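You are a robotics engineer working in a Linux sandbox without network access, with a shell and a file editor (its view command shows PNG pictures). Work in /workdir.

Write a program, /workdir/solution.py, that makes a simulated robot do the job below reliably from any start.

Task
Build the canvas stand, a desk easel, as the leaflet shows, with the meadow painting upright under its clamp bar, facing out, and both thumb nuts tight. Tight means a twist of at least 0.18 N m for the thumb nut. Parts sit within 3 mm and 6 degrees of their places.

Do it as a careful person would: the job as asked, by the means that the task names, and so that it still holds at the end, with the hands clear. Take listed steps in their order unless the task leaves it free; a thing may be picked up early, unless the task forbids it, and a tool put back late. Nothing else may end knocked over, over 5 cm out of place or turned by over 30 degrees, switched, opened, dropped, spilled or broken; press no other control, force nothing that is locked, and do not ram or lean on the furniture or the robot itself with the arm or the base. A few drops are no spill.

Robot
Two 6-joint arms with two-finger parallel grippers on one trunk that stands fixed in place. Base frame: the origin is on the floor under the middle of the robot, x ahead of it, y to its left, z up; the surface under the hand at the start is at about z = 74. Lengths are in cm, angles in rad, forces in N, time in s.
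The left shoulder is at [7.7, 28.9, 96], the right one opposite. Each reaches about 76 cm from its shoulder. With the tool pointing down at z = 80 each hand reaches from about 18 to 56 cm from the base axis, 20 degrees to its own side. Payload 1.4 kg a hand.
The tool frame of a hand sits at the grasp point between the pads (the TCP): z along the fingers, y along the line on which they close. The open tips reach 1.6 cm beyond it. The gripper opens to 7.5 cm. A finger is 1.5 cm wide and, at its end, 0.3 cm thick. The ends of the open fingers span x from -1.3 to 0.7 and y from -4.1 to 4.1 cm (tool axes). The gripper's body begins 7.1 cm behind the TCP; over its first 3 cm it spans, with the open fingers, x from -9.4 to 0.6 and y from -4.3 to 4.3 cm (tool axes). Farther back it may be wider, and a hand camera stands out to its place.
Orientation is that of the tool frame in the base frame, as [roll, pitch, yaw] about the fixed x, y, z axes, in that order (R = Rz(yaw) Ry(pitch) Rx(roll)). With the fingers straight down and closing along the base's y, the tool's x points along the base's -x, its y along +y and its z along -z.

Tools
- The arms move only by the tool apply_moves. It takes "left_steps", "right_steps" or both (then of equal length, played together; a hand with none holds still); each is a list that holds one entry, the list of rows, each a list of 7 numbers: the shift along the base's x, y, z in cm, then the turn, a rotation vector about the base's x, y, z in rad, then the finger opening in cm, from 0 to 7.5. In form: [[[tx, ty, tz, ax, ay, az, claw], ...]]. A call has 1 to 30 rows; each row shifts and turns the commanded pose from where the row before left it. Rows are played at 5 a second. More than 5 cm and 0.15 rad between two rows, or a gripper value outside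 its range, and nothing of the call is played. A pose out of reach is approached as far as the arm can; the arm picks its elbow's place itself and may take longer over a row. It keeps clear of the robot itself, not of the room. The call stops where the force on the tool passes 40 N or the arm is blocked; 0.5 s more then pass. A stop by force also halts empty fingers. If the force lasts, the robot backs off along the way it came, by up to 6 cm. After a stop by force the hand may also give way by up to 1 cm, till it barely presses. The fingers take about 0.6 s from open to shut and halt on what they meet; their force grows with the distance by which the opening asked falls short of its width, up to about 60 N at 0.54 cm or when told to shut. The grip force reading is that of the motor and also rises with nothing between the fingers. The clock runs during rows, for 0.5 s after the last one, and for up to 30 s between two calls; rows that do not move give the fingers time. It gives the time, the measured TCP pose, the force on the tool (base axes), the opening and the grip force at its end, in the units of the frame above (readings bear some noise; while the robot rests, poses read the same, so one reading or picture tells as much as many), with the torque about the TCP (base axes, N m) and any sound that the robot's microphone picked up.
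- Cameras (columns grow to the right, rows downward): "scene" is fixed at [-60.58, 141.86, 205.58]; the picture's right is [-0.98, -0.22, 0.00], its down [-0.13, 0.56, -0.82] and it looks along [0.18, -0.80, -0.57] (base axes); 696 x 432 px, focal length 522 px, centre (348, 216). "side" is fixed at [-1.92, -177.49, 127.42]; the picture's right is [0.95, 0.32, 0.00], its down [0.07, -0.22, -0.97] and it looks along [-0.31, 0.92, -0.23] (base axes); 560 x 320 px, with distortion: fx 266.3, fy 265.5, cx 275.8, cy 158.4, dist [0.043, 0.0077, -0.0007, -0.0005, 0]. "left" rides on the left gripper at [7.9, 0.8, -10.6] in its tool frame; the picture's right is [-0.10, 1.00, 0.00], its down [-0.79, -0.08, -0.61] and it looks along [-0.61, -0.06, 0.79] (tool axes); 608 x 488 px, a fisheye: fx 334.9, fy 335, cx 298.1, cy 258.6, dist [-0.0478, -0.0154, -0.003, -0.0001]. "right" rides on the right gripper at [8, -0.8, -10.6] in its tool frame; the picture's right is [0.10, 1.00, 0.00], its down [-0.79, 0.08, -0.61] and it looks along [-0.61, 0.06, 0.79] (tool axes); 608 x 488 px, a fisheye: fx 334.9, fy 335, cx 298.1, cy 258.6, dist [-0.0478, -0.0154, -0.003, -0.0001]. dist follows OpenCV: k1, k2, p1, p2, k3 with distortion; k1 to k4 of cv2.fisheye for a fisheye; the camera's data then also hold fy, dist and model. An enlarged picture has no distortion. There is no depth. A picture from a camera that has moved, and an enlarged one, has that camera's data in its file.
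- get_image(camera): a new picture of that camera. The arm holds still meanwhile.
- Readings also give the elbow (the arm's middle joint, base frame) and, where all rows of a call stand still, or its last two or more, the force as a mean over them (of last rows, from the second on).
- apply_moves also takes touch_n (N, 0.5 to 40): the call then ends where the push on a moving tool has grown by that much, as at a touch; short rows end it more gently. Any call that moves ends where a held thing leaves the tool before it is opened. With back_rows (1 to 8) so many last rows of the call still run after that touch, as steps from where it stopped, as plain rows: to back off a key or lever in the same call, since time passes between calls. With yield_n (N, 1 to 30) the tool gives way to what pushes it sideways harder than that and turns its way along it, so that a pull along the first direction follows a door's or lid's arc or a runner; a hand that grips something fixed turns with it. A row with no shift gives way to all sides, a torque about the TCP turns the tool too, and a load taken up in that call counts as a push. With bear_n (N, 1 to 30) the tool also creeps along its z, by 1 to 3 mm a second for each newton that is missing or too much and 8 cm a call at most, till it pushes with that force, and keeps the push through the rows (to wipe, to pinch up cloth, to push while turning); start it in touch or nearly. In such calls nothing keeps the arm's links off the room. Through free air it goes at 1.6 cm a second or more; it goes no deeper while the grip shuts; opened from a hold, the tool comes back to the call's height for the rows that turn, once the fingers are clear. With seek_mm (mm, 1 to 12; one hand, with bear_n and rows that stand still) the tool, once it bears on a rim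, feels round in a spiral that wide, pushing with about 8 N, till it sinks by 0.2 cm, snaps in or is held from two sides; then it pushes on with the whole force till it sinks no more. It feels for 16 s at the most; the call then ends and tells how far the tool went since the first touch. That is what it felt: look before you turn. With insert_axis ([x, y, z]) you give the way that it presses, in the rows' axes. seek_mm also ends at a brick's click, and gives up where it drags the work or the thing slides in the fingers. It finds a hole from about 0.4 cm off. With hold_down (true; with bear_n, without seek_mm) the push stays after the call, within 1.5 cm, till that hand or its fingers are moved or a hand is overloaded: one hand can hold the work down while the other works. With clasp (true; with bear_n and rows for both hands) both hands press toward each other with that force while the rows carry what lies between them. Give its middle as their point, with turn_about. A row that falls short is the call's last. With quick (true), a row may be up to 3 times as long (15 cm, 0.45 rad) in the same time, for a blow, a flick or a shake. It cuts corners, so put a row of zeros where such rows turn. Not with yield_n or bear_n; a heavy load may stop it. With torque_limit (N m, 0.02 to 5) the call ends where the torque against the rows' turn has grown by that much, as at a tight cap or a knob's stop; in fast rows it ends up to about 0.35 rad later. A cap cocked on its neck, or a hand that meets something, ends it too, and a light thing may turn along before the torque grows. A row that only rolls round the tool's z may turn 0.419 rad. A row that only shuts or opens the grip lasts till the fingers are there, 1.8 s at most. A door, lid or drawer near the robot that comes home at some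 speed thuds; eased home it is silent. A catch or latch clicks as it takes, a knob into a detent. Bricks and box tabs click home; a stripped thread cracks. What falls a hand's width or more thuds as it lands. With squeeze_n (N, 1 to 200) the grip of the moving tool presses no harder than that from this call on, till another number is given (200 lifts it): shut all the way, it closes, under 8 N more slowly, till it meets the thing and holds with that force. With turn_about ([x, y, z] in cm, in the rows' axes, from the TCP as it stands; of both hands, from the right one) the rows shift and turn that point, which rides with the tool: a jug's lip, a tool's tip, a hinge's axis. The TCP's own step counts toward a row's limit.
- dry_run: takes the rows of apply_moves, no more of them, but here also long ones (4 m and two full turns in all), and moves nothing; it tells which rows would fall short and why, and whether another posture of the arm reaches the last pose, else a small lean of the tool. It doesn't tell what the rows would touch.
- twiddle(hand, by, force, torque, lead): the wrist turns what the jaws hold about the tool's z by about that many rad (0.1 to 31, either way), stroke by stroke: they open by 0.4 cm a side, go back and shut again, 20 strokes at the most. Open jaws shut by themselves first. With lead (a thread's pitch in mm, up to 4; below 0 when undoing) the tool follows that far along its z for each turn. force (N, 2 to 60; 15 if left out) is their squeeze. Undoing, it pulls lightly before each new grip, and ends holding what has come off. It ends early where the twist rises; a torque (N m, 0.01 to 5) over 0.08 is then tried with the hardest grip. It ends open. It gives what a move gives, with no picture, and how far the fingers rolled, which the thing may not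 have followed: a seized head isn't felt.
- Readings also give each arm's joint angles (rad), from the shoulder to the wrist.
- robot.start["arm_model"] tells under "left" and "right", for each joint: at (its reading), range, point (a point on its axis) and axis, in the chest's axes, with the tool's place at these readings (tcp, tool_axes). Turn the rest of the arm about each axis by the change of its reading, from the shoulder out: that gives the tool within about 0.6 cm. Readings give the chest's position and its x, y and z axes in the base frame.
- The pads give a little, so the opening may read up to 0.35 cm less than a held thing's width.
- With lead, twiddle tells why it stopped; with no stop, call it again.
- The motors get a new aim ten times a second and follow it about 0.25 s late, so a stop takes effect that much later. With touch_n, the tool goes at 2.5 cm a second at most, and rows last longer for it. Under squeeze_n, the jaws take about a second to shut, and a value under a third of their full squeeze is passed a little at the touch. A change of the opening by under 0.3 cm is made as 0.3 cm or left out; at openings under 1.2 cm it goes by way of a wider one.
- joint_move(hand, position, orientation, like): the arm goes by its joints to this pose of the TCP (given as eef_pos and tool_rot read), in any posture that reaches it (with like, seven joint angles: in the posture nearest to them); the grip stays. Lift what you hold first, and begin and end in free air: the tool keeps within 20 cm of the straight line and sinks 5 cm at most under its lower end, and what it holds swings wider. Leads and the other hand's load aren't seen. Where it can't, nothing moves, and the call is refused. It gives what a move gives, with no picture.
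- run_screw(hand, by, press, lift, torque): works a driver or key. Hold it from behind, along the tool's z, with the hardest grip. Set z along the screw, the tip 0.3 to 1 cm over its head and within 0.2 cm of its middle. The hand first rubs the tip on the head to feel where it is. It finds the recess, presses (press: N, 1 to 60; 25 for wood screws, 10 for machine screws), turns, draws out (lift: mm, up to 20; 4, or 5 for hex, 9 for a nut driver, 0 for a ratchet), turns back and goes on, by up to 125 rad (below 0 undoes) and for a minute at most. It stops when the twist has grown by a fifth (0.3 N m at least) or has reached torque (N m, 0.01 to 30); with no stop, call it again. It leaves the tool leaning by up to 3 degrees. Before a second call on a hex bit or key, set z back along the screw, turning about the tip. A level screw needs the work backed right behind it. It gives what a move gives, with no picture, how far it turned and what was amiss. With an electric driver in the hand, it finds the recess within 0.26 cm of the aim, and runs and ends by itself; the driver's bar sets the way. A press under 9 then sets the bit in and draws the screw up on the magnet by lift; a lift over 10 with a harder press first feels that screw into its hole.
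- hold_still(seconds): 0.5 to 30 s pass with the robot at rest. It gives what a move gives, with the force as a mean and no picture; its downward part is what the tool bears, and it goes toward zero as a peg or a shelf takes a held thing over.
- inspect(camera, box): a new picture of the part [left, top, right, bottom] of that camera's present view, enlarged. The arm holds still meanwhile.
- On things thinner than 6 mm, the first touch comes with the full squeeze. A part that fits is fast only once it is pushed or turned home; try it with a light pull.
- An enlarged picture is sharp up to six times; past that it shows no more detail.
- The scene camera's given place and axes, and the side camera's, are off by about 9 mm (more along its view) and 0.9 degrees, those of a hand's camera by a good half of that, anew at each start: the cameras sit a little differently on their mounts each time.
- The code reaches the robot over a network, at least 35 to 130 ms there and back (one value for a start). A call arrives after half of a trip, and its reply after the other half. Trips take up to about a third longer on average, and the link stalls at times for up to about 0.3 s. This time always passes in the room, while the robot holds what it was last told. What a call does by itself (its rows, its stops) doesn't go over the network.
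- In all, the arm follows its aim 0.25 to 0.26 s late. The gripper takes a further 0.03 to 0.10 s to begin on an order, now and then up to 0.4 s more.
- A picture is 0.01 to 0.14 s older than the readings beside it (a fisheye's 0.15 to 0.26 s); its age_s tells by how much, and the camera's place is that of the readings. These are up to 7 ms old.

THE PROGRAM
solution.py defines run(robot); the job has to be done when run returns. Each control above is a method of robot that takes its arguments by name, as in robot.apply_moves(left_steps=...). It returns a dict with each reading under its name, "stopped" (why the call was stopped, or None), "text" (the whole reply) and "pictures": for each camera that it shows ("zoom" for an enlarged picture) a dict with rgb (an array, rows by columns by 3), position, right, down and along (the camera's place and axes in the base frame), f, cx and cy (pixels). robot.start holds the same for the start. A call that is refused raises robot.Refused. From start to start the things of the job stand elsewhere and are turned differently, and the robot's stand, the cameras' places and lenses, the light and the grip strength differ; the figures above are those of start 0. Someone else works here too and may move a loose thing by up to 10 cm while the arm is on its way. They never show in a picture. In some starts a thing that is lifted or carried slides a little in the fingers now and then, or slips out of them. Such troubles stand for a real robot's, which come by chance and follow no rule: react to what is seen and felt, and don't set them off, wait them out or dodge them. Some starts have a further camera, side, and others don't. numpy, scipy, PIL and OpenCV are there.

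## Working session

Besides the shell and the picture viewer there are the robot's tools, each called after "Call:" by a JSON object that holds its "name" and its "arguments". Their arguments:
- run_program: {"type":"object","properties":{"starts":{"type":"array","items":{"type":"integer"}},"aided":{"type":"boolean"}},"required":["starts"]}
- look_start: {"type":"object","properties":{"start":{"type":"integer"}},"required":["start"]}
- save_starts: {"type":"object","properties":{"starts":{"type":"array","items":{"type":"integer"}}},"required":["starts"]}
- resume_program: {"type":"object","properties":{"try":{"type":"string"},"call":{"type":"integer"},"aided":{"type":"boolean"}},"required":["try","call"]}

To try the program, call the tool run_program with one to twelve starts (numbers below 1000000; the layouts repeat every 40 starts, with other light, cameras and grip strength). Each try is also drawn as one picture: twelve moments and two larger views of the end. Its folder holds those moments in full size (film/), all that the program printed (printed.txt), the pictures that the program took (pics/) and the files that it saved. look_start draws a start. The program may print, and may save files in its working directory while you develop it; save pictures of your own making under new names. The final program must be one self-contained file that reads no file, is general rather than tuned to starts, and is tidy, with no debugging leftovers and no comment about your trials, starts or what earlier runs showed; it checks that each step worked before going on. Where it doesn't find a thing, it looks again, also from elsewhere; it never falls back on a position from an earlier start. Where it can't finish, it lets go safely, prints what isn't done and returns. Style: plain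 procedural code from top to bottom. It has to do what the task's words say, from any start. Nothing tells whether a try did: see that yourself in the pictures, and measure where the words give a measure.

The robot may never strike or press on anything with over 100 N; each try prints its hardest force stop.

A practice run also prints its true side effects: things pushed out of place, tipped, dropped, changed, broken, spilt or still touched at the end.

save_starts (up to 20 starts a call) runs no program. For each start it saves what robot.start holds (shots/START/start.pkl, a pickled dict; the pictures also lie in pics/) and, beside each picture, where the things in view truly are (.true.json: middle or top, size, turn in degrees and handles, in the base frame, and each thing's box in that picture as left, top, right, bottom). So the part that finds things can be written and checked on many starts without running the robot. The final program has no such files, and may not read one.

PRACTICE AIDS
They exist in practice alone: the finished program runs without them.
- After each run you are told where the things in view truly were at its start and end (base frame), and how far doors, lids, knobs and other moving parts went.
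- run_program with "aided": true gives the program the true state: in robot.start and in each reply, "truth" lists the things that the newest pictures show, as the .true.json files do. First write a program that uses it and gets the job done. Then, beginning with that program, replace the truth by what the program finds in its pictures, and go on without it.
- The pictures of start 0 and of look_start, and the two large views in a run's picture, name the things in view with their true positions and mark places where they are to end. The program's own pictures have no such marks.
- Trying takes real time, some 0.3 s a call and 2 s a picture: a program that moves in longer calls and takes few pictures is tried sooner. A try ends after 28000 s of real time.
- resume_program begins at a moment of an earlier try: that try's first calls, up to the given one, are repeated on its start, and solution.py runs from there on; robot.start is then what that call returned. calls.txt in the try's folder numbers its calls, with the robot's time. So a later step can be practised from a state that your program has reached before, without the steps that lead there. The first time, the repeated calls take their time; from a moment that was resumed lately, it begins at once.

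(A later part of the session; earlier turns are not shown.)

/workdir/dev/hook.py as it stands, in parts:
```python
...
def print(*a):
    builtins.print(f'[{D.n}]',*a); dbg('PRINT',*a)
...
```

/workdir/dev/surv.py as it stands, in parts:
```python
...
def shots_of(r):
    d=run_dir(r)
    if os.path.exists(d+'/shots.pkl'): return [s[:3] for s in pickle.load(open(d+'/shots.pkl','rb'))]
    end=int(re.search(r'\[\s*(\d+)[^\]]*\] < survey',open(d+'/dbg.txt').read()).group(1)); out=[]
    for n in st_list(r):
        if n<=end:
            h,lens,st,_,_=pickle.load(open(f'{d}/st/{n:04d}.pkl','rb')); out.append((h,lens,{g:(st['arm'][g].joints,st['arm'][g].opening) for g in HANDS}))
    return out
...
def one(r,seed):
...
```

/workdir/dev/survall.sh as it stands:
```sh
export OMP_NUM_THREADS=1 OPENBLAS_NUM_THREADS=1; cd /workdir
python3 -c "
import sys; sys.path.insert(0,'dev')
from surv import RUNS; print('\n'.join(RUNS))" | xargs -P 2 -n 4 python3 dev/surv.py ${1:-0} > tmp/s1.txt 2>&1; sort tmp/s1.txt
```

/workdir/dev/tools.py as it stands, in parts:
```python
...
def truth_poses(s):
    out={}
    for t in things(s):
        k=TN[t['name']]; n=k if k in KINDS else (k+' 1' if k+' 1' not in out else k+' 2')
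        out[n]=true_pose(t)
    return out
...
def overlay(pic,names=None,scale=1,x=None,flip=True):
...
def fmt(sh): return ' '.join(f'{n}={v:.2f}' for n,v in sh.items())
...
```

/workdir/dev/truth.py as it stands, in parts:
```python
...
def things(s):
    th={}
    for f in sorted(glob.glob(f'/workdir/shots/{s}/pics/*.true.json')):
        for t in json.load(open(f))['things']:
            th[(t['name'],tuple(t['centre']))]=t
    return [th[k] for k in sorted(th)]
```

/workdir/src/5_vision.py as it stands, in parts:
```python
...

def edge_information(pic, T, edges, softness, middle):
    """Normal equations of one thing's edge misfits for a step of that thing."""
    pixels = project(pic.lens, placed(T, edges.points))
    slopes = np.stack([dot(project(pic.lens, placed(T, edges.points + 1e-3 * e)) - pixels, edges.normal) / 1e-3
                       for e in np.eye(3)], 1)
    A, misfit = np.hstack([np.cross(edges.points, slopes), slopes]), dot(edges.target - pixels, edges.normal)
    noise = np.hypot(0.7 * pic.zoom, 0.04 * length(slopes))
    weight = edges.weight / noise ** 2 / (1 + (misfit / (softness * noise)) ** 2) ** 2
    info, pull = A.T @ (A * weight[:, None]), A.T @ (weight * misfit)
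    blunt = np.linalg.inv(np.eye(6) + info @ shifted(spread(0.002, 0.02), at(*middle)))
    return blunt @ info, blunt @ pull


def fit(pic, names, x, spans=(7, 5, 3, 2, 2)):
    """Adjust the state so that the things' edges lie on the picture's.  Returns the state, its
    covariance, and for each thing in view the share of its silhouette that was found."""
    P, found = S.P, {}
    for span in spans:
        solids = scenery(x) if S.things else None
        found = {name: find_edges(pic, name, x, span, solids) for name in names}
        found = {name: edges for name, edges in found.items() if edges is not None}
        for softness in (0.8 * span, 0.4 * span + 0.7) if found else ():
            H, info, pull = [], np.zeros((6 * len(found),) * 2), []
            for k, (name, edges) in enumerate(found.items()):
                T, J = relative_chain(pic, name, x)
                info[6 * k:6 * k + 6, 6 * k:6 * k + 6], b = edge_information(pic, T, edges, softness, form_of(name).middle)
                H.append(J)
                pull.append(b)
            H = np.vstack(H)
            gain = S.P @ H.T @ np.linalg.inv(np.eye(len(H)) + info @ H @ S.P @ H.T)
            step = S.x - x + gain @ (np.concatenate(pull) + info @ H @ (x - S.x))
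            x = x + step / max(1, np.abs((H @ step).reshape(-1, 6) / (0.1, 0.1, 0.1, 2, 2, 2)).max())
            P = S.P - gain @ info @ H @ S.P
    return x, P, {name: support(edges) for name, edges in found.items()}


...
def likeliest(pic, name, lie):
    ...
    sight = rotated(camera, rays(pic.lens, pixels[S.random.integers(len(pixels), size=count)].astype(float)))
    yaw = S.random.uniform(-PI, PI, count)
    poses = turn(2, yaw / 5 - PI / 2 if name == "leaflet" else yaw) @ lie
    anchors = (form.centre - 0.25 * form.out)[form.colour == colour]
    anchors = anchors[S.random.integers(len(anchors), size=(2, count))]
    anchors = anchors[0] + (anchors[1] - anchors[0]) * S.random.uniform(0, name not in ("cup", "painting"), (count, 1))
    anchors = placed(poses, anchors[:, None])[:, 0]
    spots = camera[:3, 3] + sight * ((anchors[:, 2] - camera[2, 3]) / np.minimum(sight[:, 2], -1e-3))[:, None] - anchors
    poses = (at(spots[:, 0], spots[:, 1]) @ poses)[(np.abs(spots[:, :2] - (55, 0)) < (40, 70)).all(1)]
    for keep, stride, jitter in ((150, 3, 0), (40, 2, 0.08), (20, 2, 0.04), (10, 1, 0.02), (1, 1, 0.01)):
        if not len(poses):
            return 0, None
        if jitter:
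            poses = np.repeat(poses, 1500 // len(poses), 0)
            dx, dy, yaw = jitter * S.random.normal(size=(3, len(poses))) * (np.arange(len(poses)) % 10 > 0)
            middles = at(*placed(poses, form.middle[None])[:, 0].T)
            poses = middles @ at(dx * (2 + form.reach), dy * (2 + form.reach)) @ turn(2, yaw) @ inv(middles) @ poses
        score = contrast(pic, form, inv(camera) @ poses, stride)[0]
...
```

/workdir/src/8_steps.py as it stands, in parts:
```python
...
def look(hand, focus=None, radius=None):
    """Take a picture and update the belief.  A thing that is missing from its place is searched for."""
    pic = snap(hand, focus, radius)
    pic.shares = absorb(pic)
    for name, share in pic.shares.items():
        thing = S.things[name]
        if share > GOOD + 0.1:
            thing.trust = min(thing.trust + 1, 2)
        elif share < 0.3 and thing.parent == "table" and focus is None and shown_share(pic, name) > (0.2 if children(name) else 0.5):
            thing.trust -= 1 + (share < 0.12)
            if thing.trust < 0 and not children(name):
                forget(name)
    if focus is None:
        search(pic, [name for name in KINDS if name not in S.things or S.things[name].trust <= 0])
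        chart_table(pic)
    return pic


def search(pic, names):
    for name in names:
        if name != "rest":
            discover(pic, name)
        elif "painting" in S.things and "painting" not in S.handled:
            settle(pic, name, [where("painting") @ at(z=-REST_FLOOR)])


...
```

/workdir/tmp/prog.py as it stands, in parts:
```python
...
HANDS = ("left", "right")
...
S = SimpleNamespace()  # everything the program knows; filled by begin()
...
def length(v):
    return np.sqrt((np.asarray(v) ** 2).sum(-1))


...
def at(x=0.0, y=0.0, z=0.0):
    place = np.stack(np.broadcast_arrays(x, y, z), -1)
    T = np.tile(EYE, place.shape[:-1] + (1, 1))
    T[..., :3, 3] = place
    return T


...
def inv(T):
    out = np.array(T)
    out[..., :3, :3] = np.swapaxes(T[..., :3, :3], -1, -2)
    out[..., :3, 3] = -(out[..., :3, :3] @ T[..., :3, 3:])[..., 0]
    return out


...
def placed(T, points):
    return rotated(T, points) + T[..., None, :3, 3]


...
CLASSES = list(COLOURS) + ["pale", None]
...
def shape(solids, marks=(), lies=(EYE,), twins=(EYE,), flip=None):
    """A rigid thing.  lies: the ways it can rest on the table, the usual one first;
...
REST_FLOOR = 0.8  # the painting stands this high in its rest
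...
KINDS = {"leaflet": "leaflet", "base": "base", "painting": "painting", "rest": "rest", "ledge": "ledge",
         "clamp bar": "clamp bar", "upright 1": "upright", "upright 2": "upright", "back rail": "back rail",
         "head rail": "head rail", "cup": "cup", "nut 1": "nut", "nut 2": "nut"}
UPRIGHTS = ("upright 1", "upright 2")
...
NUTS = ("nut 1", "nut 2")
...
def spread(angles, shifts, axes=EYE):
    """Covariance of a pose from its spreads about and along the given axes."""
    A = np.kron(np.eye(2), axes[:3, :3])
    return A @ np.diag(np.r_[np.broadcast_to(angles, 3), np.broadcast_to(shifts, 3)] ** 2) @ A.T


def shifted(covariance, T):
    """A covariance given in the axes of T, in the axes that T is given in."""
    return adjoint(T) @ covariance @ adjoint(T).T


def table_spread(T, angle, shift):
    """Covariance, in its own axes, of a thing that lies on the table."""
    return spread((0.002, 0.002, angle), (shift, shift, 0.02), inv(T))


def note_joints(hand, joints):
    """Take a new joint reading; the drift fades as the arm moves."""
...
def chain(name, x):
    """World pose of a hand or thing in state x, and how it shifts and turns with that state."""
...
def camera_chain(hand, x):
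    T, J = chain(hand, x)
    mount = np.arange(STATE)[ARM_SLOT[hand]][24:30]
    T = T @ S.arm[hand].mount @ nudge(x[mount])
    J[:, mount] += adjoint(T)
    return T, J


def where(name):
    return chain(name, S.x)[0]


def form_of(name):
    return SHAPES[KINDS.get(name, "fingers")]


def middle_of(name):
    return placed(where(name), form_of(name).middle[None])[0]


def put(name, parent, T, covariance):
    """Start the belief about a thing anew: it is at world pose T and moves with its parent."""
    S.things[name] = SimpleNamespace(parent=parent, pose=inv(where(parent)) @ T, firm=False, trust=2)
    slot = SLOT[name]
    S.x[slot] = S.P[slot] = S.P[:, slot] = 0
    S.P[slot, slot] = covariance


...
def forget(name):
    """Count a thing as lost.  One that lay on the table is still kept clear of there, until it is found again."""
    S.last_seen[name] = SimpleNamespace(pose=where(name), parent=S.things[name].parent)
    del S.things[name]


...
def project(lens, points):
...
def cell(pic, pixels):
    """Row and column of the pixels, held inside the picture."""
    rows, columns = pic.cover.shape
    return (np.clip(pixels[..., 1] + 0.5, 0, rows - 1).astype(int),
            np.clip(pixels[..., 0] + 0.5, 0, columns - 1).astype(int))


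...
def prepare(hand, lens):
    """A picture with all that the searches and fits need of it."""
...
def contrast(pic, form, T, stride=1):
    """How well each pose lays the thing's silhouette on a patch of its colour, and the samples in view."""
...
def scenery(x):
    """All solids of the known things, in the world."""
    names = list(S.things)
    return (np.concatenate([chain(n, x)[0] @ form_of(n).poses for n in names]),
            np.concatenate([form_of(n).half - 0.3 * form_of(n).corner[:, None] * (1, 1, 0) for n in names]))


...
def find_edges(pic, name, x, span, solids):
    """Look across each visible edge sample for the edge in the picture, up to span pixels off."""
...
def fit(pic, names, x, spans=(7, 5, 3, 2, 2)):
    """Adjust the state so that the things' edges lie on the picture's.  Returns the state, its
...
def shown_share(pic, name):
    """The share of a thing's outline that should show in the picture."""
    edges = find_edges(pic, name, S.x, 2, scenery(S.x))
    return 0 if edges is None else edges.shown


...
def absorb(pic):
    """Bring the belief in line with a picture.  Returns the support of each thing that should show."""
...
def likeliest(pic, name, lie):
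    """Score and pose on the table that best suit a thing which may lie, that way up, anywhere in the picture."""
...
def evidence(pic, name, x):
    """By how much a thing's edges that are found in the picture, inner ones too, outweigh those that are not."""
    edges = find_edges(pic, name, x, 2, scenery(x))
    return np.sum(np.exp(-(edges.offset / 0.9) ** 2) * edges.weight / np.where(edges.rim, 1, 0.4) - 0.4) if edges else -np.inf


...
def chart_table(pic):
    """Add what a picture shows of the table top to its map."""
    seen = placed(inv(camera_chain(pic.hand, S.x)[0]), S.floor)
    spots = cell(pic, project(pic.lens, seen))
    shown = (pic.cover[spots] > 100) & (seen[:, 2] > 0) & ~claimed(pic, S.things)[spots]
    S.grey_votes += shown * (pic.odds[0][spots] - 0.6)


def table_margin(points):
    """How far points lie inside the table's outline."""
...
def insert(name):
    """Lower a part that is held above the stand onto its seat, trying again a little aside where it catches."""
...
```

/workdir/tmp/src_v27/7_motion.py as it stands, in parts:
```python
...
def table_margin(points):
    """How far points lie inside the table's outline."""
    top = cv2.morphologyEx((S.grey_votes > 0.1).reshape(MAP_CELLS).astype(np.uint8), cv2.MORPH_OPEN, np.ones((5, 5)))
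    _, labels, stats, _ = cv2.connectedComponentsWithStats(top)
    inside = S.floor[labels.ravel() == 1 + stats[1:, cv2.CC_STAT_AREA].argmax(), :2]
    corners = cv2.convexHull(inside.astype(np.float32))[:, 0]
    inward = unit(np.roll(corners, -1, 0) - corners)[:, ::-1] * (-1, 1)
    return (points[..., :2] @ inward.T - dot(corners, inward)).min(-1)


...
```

```bash
cd /workdir; python3 - <<'E'
def sub(f,a,b,c=1):
    s=open(f).read(); assert s.count(a)>=1,(f,a); assert c!=1 or s.count(a)==1,(f,a,s.count(a)); open(f,'w').write(s.replace(a,b))
f='src/5_vision.py'
sub(f,'''def edge_information(pic, T, edges, softness, middle):
    """Normal equations of one thing's edge misfits for a step of that thing."""''','''def edge_information(pic, name, T, edges, softness):
    """Normal equations of one thing's edge misfits for a step of that thing, blunted by what no picture can tell.
    The leaflet's border is faint against a wall, so it is given little say."""''')
sub(f,'''    blunt = np.linalg.inv(np.eye(6) + info @ shifted(spread(0.002, 0.02), at(*middle)))''','''    floor = spread(0.04, 1.0) if name == "leaflet" else spread(0.002, 0.02)
    blunt = np.linalg.inv(np.eye(6) + info @ shifted(floor, at(*form_of(name).middle)))''')
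sub(f,'edge_information(pic, T, edges, softness, form_of(name).middle)','edge_information(pic, name, T, edges, softness)')
sub(f,'''[(np.abs(spots[:, :2] - (55, 0)) < (40, 70)).all(1)]
''','''
    poses = poses[table_margin(placed(poses, form.middle[None])[:, 0]) > (-15 if name == "leaflet" else -2)]
''')
f='src/8_steps.py'
sub(f,'''    if focus is None:
        search(pic, [name for name in KINDS if name not in S.things or S.things[name].trust <= 0])
        chart_table(pic)
''','''    for pair in (UPRIGHTS, NUTS):
        if set(pair) <= set(S.things) and length(middle_of(pair[0]) - middle_of(pair[1])) < 1.3:
            forget(max(pair, key=lambda name: S.things[name].parent == "table"))
    if focus is None:
        chart_table(pic)
        search(pic, [name for name in KINDS if name not in S.things or S.things[name].trust <= 0])
''')
E
bash dev/build.sh; time bash dev/survall.sh 0
```

```text
023_start15 0 q 0.84 bad 0.01 rms 0.23 abs 3.4  19s
024_start1 0 q 0.80 bad 0.05 rms 0.22 abs 2.5  22s
024_start14 0 q 0.84 bad 0.00 rms 0.21 abs 1.2  21s
024_start16 0 q 0.81 bad 0.04 rms 0.18 abs 1.0  18s
024_start17 0 q 0.76 bad 0.06 rms 0.70 abs 2.5 head rail:2.0 23s
024_start6 0 q 0.82 bad 0.02 rms 0.21 abs 0.5  18s
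024_start8 0 q 0.83 bad 0.02 rms 0.19 abs 0.6  16s
027_start1 0 q 0.80 bad 0.04 rms 0.23 abs 2.5  23s
027_start14 0 q 0.83 bad 0.01 rms 0.27 abs 1.2 rest:0.6 19s
027_start16 0 q 0.82 bad 0.03 rms 0.18 abs 1.4  17s
027_start17 0 q 0.76 bad 0.08 rms 0.23 abs 1.0  21s
027_start2 0 q 0.83 bad 0.01 rms 0.24 abs 1.2  16s
027_start21 0 q 0.81 bad 0.01 rms 0.20 abs 1.7  17s
027_start25 0 q 0.81 bad 0.01 rms 0.18 abs 0.8  18s
027_start3 0 q 0.80 bad 0.04 rms 0.13 abs 0.4  22s
027_start4 0 q 0.78 bad 0.05 rms 0.20 abs 1.8  20s
027_start5 0 q 0.83 bad 0.02 rms 0.19 abs 0.9  17s
027_start6 0 q 0.83 bad 0.04 rms 0.22 abs 0.6  17s
027_start7 0 q 0.80 bad 0.06 rms 0.26 abs 0.6 rest:0.6 23s
028_start48 0 q 0.81 bad 0.04 rms 0.21 abs 2.0  20s
028_start49 0 q 0.81 bad 0.01 rms 0.25 abs 1.1  15s
028_start50 0 q 0.81 bad 0.05 rms 0.15 abs 0.7 MISSING cup 24s
028_start51 0 q 0.83 bad 0.02 rms 0.14 abs 0.9  22s
028_start52 0 q 0.81 bad 0.02 rms 0.19 abs 0.6  20s
028_start53 0 q 0.81 bad 0.03 rms 0.25 abs 2.5  24s
028_start58 0 q 0.81 bad 0.02 rms 0.31 abs 1.0 rest:0.7 23s
028_start59 0 q 0.80 bad 0.08 rms 0.19 abs 1.9 head rail:48.7 head rail:71deg 24s
028_start60 0 q 0.83 bad 0.01 rms 0.23 abs 0.5  21s
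028_start62 0 q 0.82 bad 0.02 rms 0.16 abs 1.0  21s
028_start63 0 q 0.82 bad 0.02 rms 0.16 abs 0.9  29s
028_start66 0 q 0.83 bad 0.02 rms 0.24 abs 0.6  19s
real	5m23.929s
user	10m7.330s
sys	0m10.701s
```

```bash
cd /workdir; cat > tmp/f4.py <<'E'
import sys; sys.path.insert(0,'/workdir/dev')
from surv import *
r=sys.argv[1]; ims=[]
_look=G.look
def look(h):
    pic=_look(h); ims.append(overlay(pic)); print(len(ims)-1,h,fmt(pic.shares),[(n,middle_of(n)[:2].round(),S.things[n].trust) for n in sys.argv[3:] if n in S.things]); return pic
G.look=look
one(r,0)
k=[int(v) for v in sys.argv[2].split(',')]
cv2.imwrite('tmp/a.png',np.vstack([np.hstack([ims[i] for i in k[j:j+3]]) for j in range(0,len(k),3)]))
E
python3 tmp/f4.py 028_start59 0,3,6,8,9,11 "head rail" | cut -c1-250; cp tmp/a.png tmp/b.png;  python3 tmp/f4.py 028_start50 0,1,2,4,5,6 "cup" | cut -c1-250
```

```text
0 left  []
1 left leaflet=0.16 base=0.81 painting=0.83 rest=0.83 ledge=0.95 clamp bar=0.95 upright 1=0.70 upright 2=0.68 back rail=0.94 [('head rail', array([ 76., -65.]), 0)]
2 left base=0.81 painting=0.97 rest=0.80 ledge=0.93 clamp bar=0.90 upright 1=0.94 upright 2=0.86 back rail=0.91 nut 1=0.89 head rail=0.87 cup=0.85 [('head rail', array([ 76., -65.]), 1)]
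3 left base=0.72 painting=0.91 rest=0.74 clamp bar=0.95 upright 1=0.59 upright 2=0.75 back rail=0.97 nut 1=0.82 nut 2=0.29 head rail=0.50 leaflet=0.83 [('head rail', array([ 76., -65.]), 1)]
4 left base=0.78 painting=0.81 rest=0.76 clamp bar=0.95 upright 1=0.73 upright 2=0.57 back rail=0.90 nut 1=0.82 head rail=0.59 leaflet=0.21 [('head rail', array([ 77., -65.]), 2)]
5 left base=0.77 painting=0.89 rest=0.40 ledge=0.93 upright 1=0.92 upright 2=0.65 cup=0.70 leaflet=0.86 [('head rail', array([ 77., -65.]), 2)]
6 left base=0.73 painting=0.90 rest=0.84 clamp bar=0.95 upright 1=0.72 upright 2=0.84 back rail=0.90 nut 1=0.78 head rail=0.40 leaflet=0.70 [('head rail', array([ 77., -65.]), 2)]
7 right base=0.69 painting=0.85 rest=0.75 ledge=0.95 clamp bar=0.84 upright 1=0.95 upright 2=0.90 back rail=0.97 nut 1=0.72 cup=0.46 leaflet=0.63 [('head rail', array([ 77., -65.]), 2)]
8 right base=0.76 painting=0.80 rest=0.75 ledge=0.92 clamp bar=0.95 upright 1=0.89 upright 2=0.87 back rail=0.93 nut 1=0.74 head rail=0.19 cup=0.42 leaflet=0.48 [('head rail', array([ 75., -66.]), np.int64(1))]
9 right base=0.65 painting=0.86 rest=0.74 ledge=0.80 clamp bar=0.96 upright 1=0.79 upright 2=0.85 back rail=0.95 nut 1=0.79 leaflet=0.40 [('head rail', array([ 75., -66.]), np.int64(1))]
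10 right base=0.71 painting=0.93 rest=0.78 ledge=0.92 upright 1=0.92 upright 2=0.89 back rail=0.97 nut 1=0.46 cup=0.42 leaflet=0.72 [('head rail', array([ 75., -66.]), np.int64(1))]
11 right base=0.76 painting=0.84 rest=0.76 ledge=0.96 clamp bar=0.91 upright 1=0.84 upright 2=0.91 back rail=0.91 nut 1=0.81 cup=0.55 leaflet=0.72 [('head rail', array([ 75., -66.]), np.int64(1))]
12 right base=0.75 painting=0.86 rest=0.82 clamp bar=0.97 back rail=0.96 head rail=0.32 leaflet=0.78 nut 2=0.74 [('head rail', array([ 75., -66.]), np.int64(1))]
13 right base=0.76 painting=0.87 rest=0.77 ledge=0.88 clamp bar=0.91 upright 1=0.92 upright 2=0.88 back rail=0.96 nut 1=0.85 cup=0.29 leaflet=0.52 [('head rail', array([ 75., -66.]), np.int64(1))]
028_start59 0 q 0.79 bad 0.07 rms 0.19 abs 1.9 head rail:48.7 head rail:71deg 28s
0 left  []
1 left leaflet=0.57 base=0.80 painting=0.96 rest=0.63 ledge=0.68 clamp bar=0.91 upright 1=0.66 upright 2=0.78 back rail=0.96 head rail=0.76 nut 1=0.89 nut 2=0.80 []
2 left leaflet=0.44 base=0.79 painting=0.95 rest=0.85 clamp bar=0.93 upright 1=0.94 upright 2=0.93 back rail=0.95 head rail=0.68 nut 1=0.88 nut 2=0.87 []
3 left leaflet=0.58 base=0.83 painting=0.87 rest=0.65 ledge=0.45 clamp bar=0.92 upright 1=0.73 upright 2=0.85 back rail=0.96 head rail=0.81 nut 1=0.87 nut 2=0.89 []
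4 left leaflet=0.13 base=0.84 painting=0.87 rest=0.91 ledge=0.50 clamp bar=0.82 upright 1=0.75 upright 2=0.84 back rail=0.96 head rail=0.96 nut 1=0.86 nut 2=0.67 []
5 left leaflet=0.18 base=0.82 painting=0.90 rest=0.65 upright 1=0.94 upright 2=0.70 back rail=0.80 []
6 left leaflet=0.40 base=0.75 painting=0.93 rest=0.87 ledge=0.73 clamp bar=0.84 upright 1=0.78 upright 2=0.88 back rail=0.97 head rail=0.69 nut 1=0.90 nut 2=0.87 []
7 right leaflet=0.65 base=0.79 painting=0.76 rest=0.76 clamp bar=0.97 upright 1=0.86 upright 2=0.86 back rail=0.97 head rail=0.95 nut 1=0.77 nut 2=0.80 []
8 right leaflet=0.83 base=0.80 painting=0.86 rest=0.74 ledge=0.00 clamp bar=0.96 upright 1=0.88 upright 2=0.90 back rail=0.74 head rail=0.97 nut 1=0.80 nut 2=0.87 []
9 right leaflet=0.75 base=0.79 painting=0.74 rest=0.77 ledge=0.20 clamp bar=0.97 upright 1=0.95 upright 2=0.79 back rail=0.97 head rail=0.95 nut 1=0.89 nut 2=0.89 []
10 right leaflet=0.72 base=0.76 painting=0.79 upright 1=0.93 upright 2=0.90 back rail=0.93 nut 1=0.20 nut 2=0.21 []
11 right leaflet=0.54 base=0.84 painting=0.88 rest=0.71 clamp bar=0.81 upright 1=0.92 upright 2=0.92 back rail=0.90 nut 1=0.81 nut 2=0.71 []
12 right leaflet=0.83 base=0.75 painting=0.90 rest=0.77 ledge=0.14 clamp bar=0.97 upright 1=0.90 upright 2=0.58 back rail=0.90 head rail=0.94 nut 1=0.85 []
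13 right leaflet=0.77 base=0.73 painting=0.92 rest=0.85 clamp bar=0.93 upright 1=0.88 upright 2=0.86 back rail=0.95 nut 1=0.78 nut 2=0.83 []
028_start50 0 q 0.81 bad 0.05 rms 0.15 abs 0.7 MISSING cup 33s
```

View /workdir/tmp/b.png

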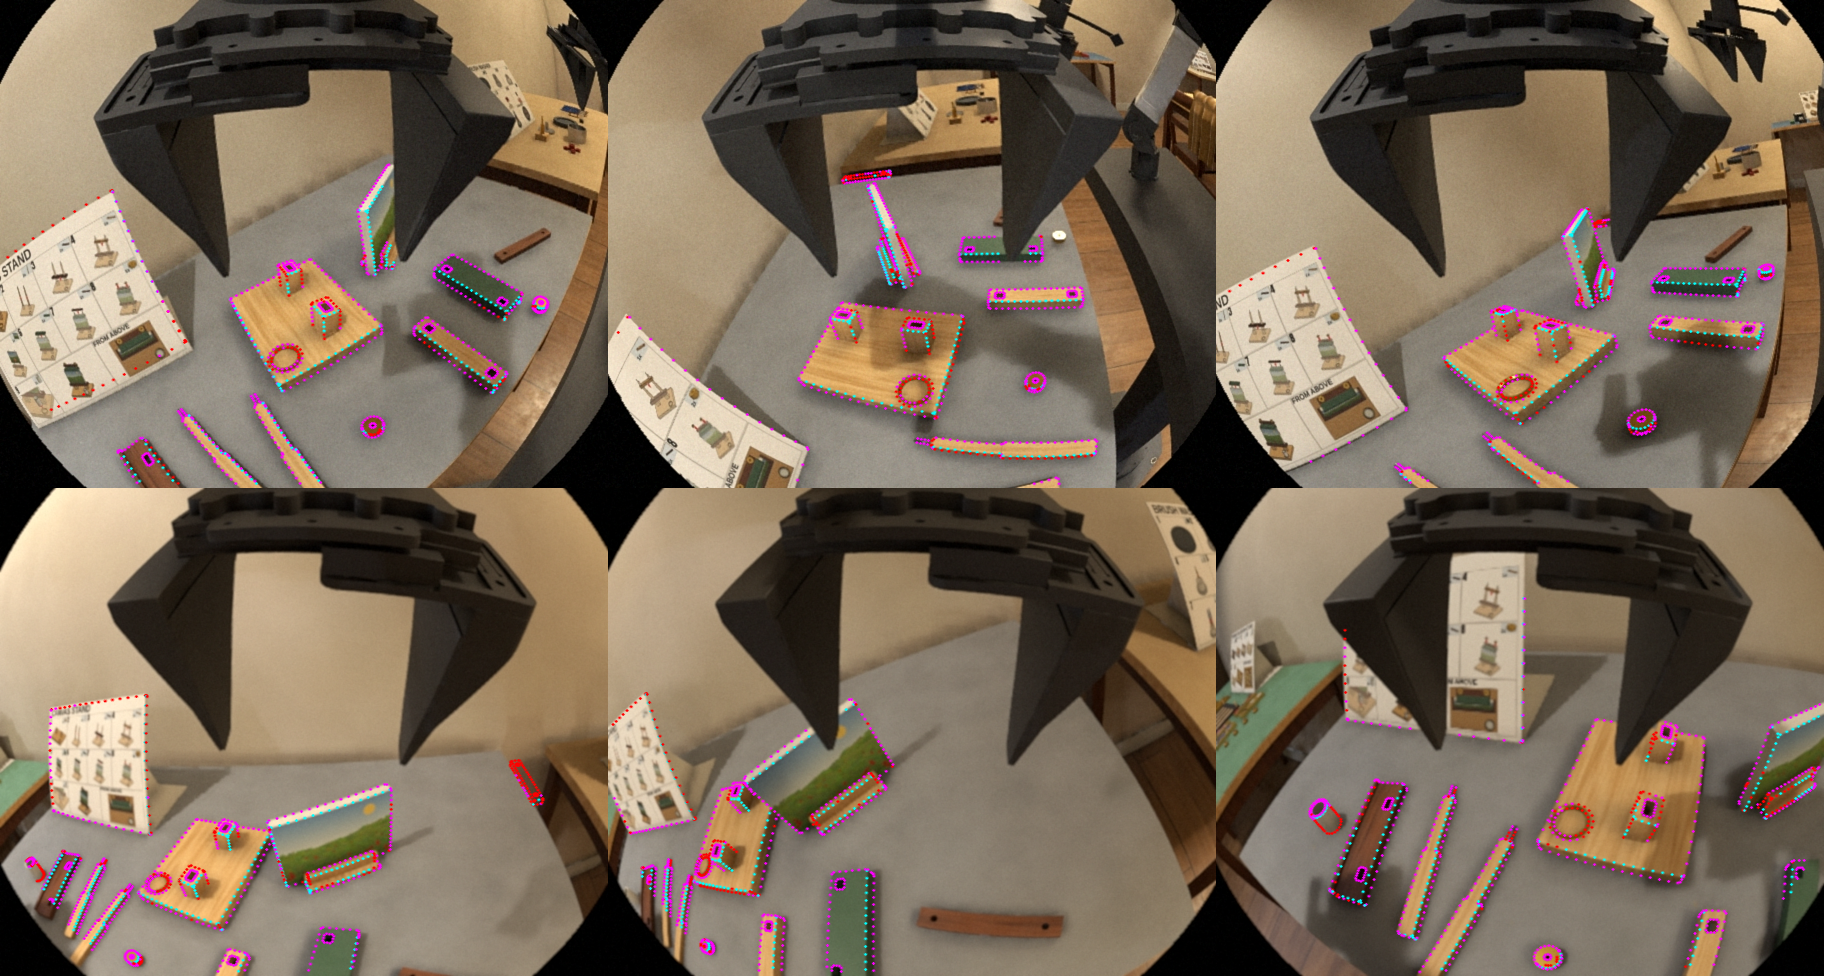

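View /workdir/tmp/a.png

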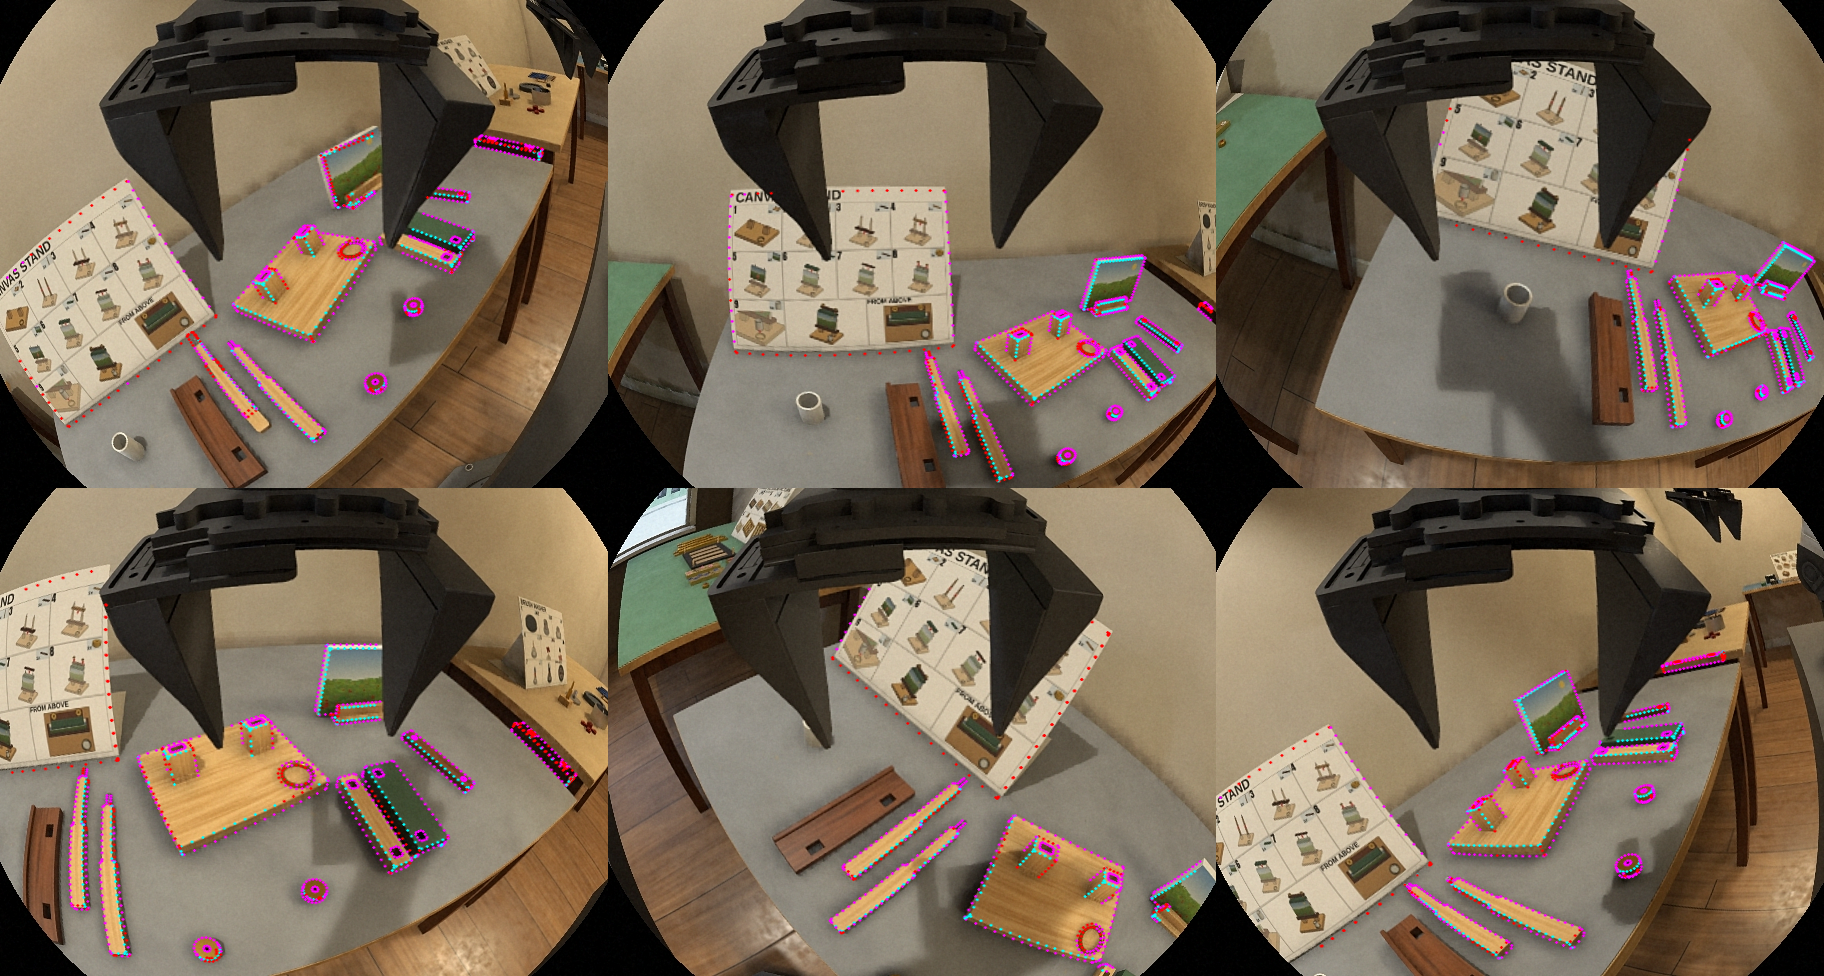

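```bash
cd /workdir; cat > tmp/f5.py <<'E'
import sys; sys.path.insert(0,'/workdir/dev')
from surv import *
r=sys.argv[1]; names=sys.argv[2:]; tp=truth_poses(int(r.split('start')[1])%40); cnt=[0]
_disc=G.discover; ims=[]
def discover(pic,name):
    if name in names and cnt[0]<5:
        cnt[0]+=1
        sc,T=likeliest(pic,name,form_of(name).lies[0])
        cam=inv(camera_chain(pic.hand,S.x)[0]); c=project(pic.lens,placed(cam@tp[name],form_of(name).middle[None]))
        print(name,'score %.2f'%sc,None if T is None else T[:2,3],'true',tp[name][:2,3],'margin %.1f'%table_margin(tp[name][None,:3,3])[0],'grey',S.arm[pic.hand].grey)
        st=deepcopy((S.x,S.P,S.things))
        for g in (T,tp[name]):
            if g is None: continue
            put(name,'table',g,table_spread(g,0.5,10)); x,P,sh=fit(pic,[name],S.x,(9,7,5,3,3,2,2)); print('    fit',fmt(sh),'shown %.2f'%shown_share(pic,name),'contrast %.2f'%contrast(pic,form_of(name),(inv(camera_chain(pic.hand,x)[0])@chain(name,x)[0])[None])[0][0],chain(name,x)[0][:2,3])
        S.x,S.P,S.things=st
        form=form_of(name); colour=np.bincount(form.colour[form.colour < len(CLASSES) - 1]).argmax()
        ims.append(np.dstack([pic.odds[0],pic.odds[colour],pic.odds[colour]])[::-1,::-1]*255)
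    return _disc(pic,name)
G.discover=discover
one(r,0)
cv2.imwrite('tmp/a.png',np.hstack(ims[:3]))
E
python3 tmp/f5.py 028_start59 "head rail"; cp tmp/a.png tmp/b.png; python3 tmp/f5.py 028_start50 ledge cup; python3 -c "
import cv2,numpy as np
a,b=cv2.imread('tmp/a.png'),cv2.imread('tmp/b.png'); w=max(a.shape[1],b.shape[1]); cv2.imwrite('tmp/a.png',np.vstack([np.pad(i,((0,0),(0,w-i.shape[1]),(0,0))) for i in (a,b)]))"
```

```text
head rail score 0.28 [ 20.198 -18.961] true [ 34.5 -39.7] margin -10.5 grey [5.022 0.041 0.079]
    fit head rail=0.35 shown 1.00 contrast 0.26 [ 20.26  -18.677]
    fit head rail=0.97 shown 1.00 contrast 0.41 [ 33.432 -40.548]
head rail score 0.27 [ 75.614 -65.918] true [ 34.5 -39.7] margin 13.4 grey [5.022 0.041 0.079]
    fit head rail=0.54 shown 1.00 contrast 0.14 [ 75.859 -65.322]
    fit  shown 0.00 contrast 0.00 [ 34.5 -39.7]
head rail score 0.30 [37.818 63.446] true [ 34.5 -39.7] margin 13.4 grey [5.022 0.041 0.079]
    fit head rail=0.46 shown 0.92 contrast 0.14 [37.786 62.98 ]
    fit  shown 0.00 contrast 0.00 [ 34.5 -39.7]
head rail score 0.24 [ 19.371 -32.25 ] true [ 34.5 -39.7] margin 13.5 grey [5.022 0.041 0.079]
    fit head rail=0.31 shown 1.00 contrast 0.17 [ 19.632 -33.011]
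    fit head rail=0.46 shown 0.31 contrast 0.07 [ 34.326 -40.011]
head rail score 0.52 [ 33.278 -41.248] true [ 34.5 -39.7] margin 6.5 grey [5.022 0.041 0.079]
    fit head rail=0.97 shown 1.00 contrast 0.48 [ 33.22 -41.23]
    fit head rail=0.62 shown 1.00 contrast 0.43 [ 33.584 -40.389]
028_start59 0 q 0.81 bad 0.06 rms 0.20 abs 2.0  31s
ledge score 0.31 [ 45.323 -68.235] true [46.955 21.701] margin -9.0 grey [4.804 0.042 0.096]
    fit ledge=0.58 shown 1.00 contrast 0.16 [ 45.884 -69.143]
    fit ledge=0.97 shown 0.94 contrast 0.63 [46.579 22.151]
cup score 0.32 [68.841 10.326] true [51.9 37.1] margin -23.2 grey [4.804 0.042 0.096]
    fit cup=0.18 shown 0.71 contrast 0.19 [69.013 10.616]
    fit cup=0.78 shown 1.00 contrast 0.66 [51.925 37.98 ]
cup score 0.31 [80.683  6.905] true [51.9 37.1] margin -23.2 grey [4.804 0.042 0.096]
    fit cup=0.03 shown 0.66 contrast 0.06 [80.508  8.107]
    fit cup=0.83 shown 1.00 contrast 0.75 [51.77  37.617]
cup score 0.27 [ 73.217 -53.308] true [51.9 37.1] margin -23.2 grey [4.804 0.042 0.096]
    fit cup=0.29 shown 1.00 contrast 0.11 [ 73.305 -52.726]
    fit cup=0.86 shown 1.00 contrast 0.71 [51.741 37.514]
cup score 0.33 [81.705  6.325] true [51.9 37.1] margin -23.2 grey [4.804 0.042 0.096]
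    fit cup=0.09 shown 0.66 contrast 0.11 [82.083  6.964]
    fit  shown 0.00 contrast 0.00 [51.9 37.1]
028_start50 0 q 0.81 bad 0.04 rms 0.15 abs 0.7 MISSING cup 33s[ WARN:0@31.915] global loadsave.cpp:1063 imwrite_ Unsupported depth image for selected encoder is fallbacked to CV_8U.
[ WARN:0@33.568] global loadsave.cpp:1063 imwrite_ Unsupported depth image for selected encoder is fallbacked to CV_8U.
```

View /workdir/tmp/a.png

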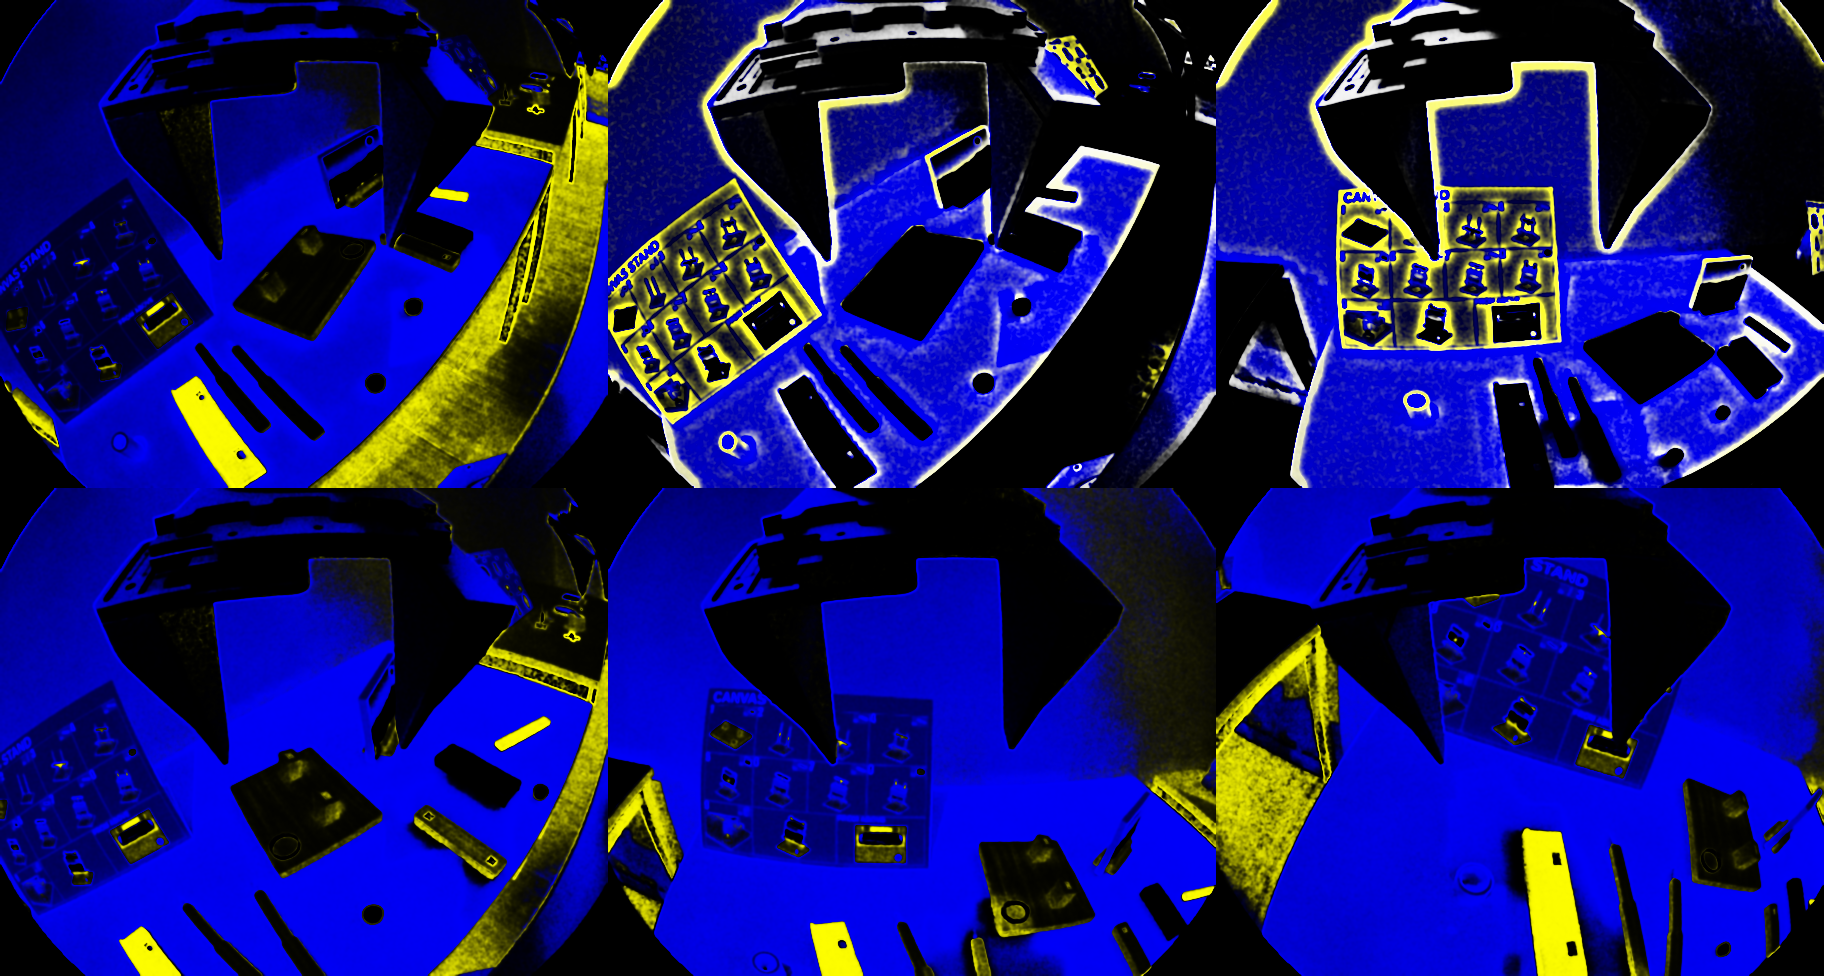

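```bash
cd /workdir; python3 - <<'E'
def sub(f,a,b,c=1):
    s=open(f).read(); assert s.count(a)>=1,(f,a); assert c!=1 or s.count(a)==1,(f,a,s.count(a)); open(f,'w').write(s.replace(a,b))
f='src/7_motion.py'
sub(f,'''    _, labels, stats, _ = cv2.connectedComponentsWithStats(top)
    inside = S.floor[labels.ravel() == 1 + stats[1:, cv2.CC_STAT_AREA].argmax(), :2]
''','''    patch = cv2.connectedComponents(top)[1].ravel()
    inside = S.floor[np.isin(patch, patch[(patch > 0) & (np.abs(S.floor[:, :2] - (50, 0)) < (12, 45)).all(1)]), :2]
''')
E
bash dev/build.sh; cat > tmp/f6.py <<'E'
import sys; sys.path.insert(0,'/workdir/dev')
from surv import *
rows=[]
for r in sys.argv[2:]:
    one(r,0); tp=truth_poses(int(r.split('start')[1])%40)
    for i,(h,lens,arms) in enumerate(shots_of(r)):
        if i%3: continue
        for g in HANDS: note_joints(g,arms[g][0]); S.arm[g].opening=arms[g][1]
        pic=prepare(h,lens); absorb(pic)
        for name in ('base','ledge','clamp bar','upright 1','back rail','head rail','cup','nut 1','painting'):
            if name not in S.things: continue
            for masked in (0,1):
                st=deepcopy((S.x,S.P,S.things)); old=where(name); oldm=middle_of(name)
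                _cl=G.claimed
                if masked: m=_cl(pic,S.things); G.claimed=lambda p,n:m
                sc,T=likeliest(pic,name,at(z=REST_FLOOR*(name=='painting'))@form_of(name).lies[0]); G.claimed=_cl
                if sc>0.2:
                    put(name,'table',T,table_spread(T,0.5,10)); x,P,sh=fit(pic,[name],S.x,(9,7,5,3,3,2,2))
                    if sh.get(name,0)>0.5:
                        Tf=chain(name,x)[0]; m=placed(Tf,form_of(name).middle[None])[0]
                        c=contrast(pic,form_of(name),(inv(camera_chain(pic.hand,x)[0])@Tf)[None])[0][0]
                        e=find_edges(pic,name,x,2,scenery(x)); tab=pic.odds[0][cell(pic,e.target+4*e.normal)][e.rim].mean() if e else 0
                        rows.append((r,i,name,masked,length(m-oldm)<2,sc,sh[name],c,tab,evidence(pic,name,x),e.shown if e else 0,length(m-camera_chain(h,x)[0][:3,3]),table_margin(m[None])[0],*m[:2]))
                S.x,S.P,S.things=st
pickle.dump(rows,open(sys.argv[1],'wb'))
E
export OMP_NUM_THREADS=1 OPENBLAS_NUM_THREADS=1; (python3 tmp/f6.py tmp/r1.pkl 028_start{48,49,50,51,52,53} 027_start{17,4,16} > tmp/o1.txt 2>&1 &); python3 tmp/f6.py tmp/r2.pkl 028_start{58,59,60,62,63,66} 027_start{1,7} 024_start17; sleep 20; cat tmp/o1.txt
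```

```text
028_start58 0 q 0.81 bad 0.02 rms 0.31 abs 1.0 rest:0.7 28s
028_start59 0 q 0.82 bad 0.06 rms 0.19 abs 2.4  26s
028_start60 0 q 0.83 bad 0.01 rms 0.23 abs 0.5  22s
028_start62 0 q 0.83 bad 0.02 rms 0.16 abs 0.6  21s
028_start63 0 q 0.82 bad 0.03 rms 0.17 abs 1.8  27s
028_start66 0 q 0.83 bad 0.01 rms 0.25 abs 0.9  24s
027_start1 0 q 0.80 bad 0.04 rms 0.23 abs 2.5  30s
027_start7 0 q 0.83 bad 0.02 rms 0.26 abs 0.9  22s
Still running in the background as job /tmp/bash_jobs.1000/7e625bdb33cd (pid 13441).
```

```bash
cd /workdir; cat /tmp/bash_jobs.1000/7e625bdb33cd/stdout; cat /tmp/bash_jobs.1000/7e625bdb33cd/rc; ls -la tmp/r1.pkl tmp/r2.pkl; pgrep -af f6.py
```

```text
028_start58 0 q 0.81 bad 0.02 rms 0.31 abs 1.0 rest:0.7 28s
028_start59 0 q 0.82 bad 0.06 rms 0.19 abs 2.4  26s
028_start60 0 q 0.83 bad 0.01 rms 0.23 abs 0.5  22s
028_start62 0 q 0.83 bad 0.02 rms 0.16 abs 0.6  21s
028_start63 0 q 0.82 bad 0.03 rms 0.17 abs 1.8  27s
028_start66 0 q 0.83 bad 0.01 rms 0.25 abs 0.9  24s
027_start1 0 q 0.80 bad 0.04 rms 0.23 abs 2.5  30s
027_start7 0 q 0.83 bad 0.02 rms 0.26 abs 0.9  22s
024_start17 0 q 0.76 bad 0.05 rms 0.33 abs 1.2 head rail:0.8 28s
028_start48 0 q 0.81 bad 0.04 rms 0.22 abs 1.3  22s
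028_start49 0 q 0.81 bad 0.01 rms 0.25 abs 1.1  21s
028_start50 0 q 0.83 bad 0.04 rms 0.19 abs 0.5  21s
028_start51 0 q 0.84 bad 0.02 rms 0.14 abs 0.8  22s
028_start52 0 q 0.81 bad 0.03 rms 0.19 abs 1.2  26s
028_start53 0 q 0.81 bad 0.02 rms 0.24 abs 2.2  26s
027_start17 0 q 0.73 bad 0.09 rms 0.21 abs 0.8  31s
027_start4 0 q 0.79 bad 0.05 rms 0.18 abs 2.3  30s
027_start16 0 q 0.82 bad 0.03 rms 0.17 abs 1.7  22s
0
-rw-r--r-- 1 agent agent 69130 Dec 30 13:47 tmp/r1.pkl
-rw-r--r-- 1 agent agent 65903 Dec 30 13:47 tmp/r2.pkl
```

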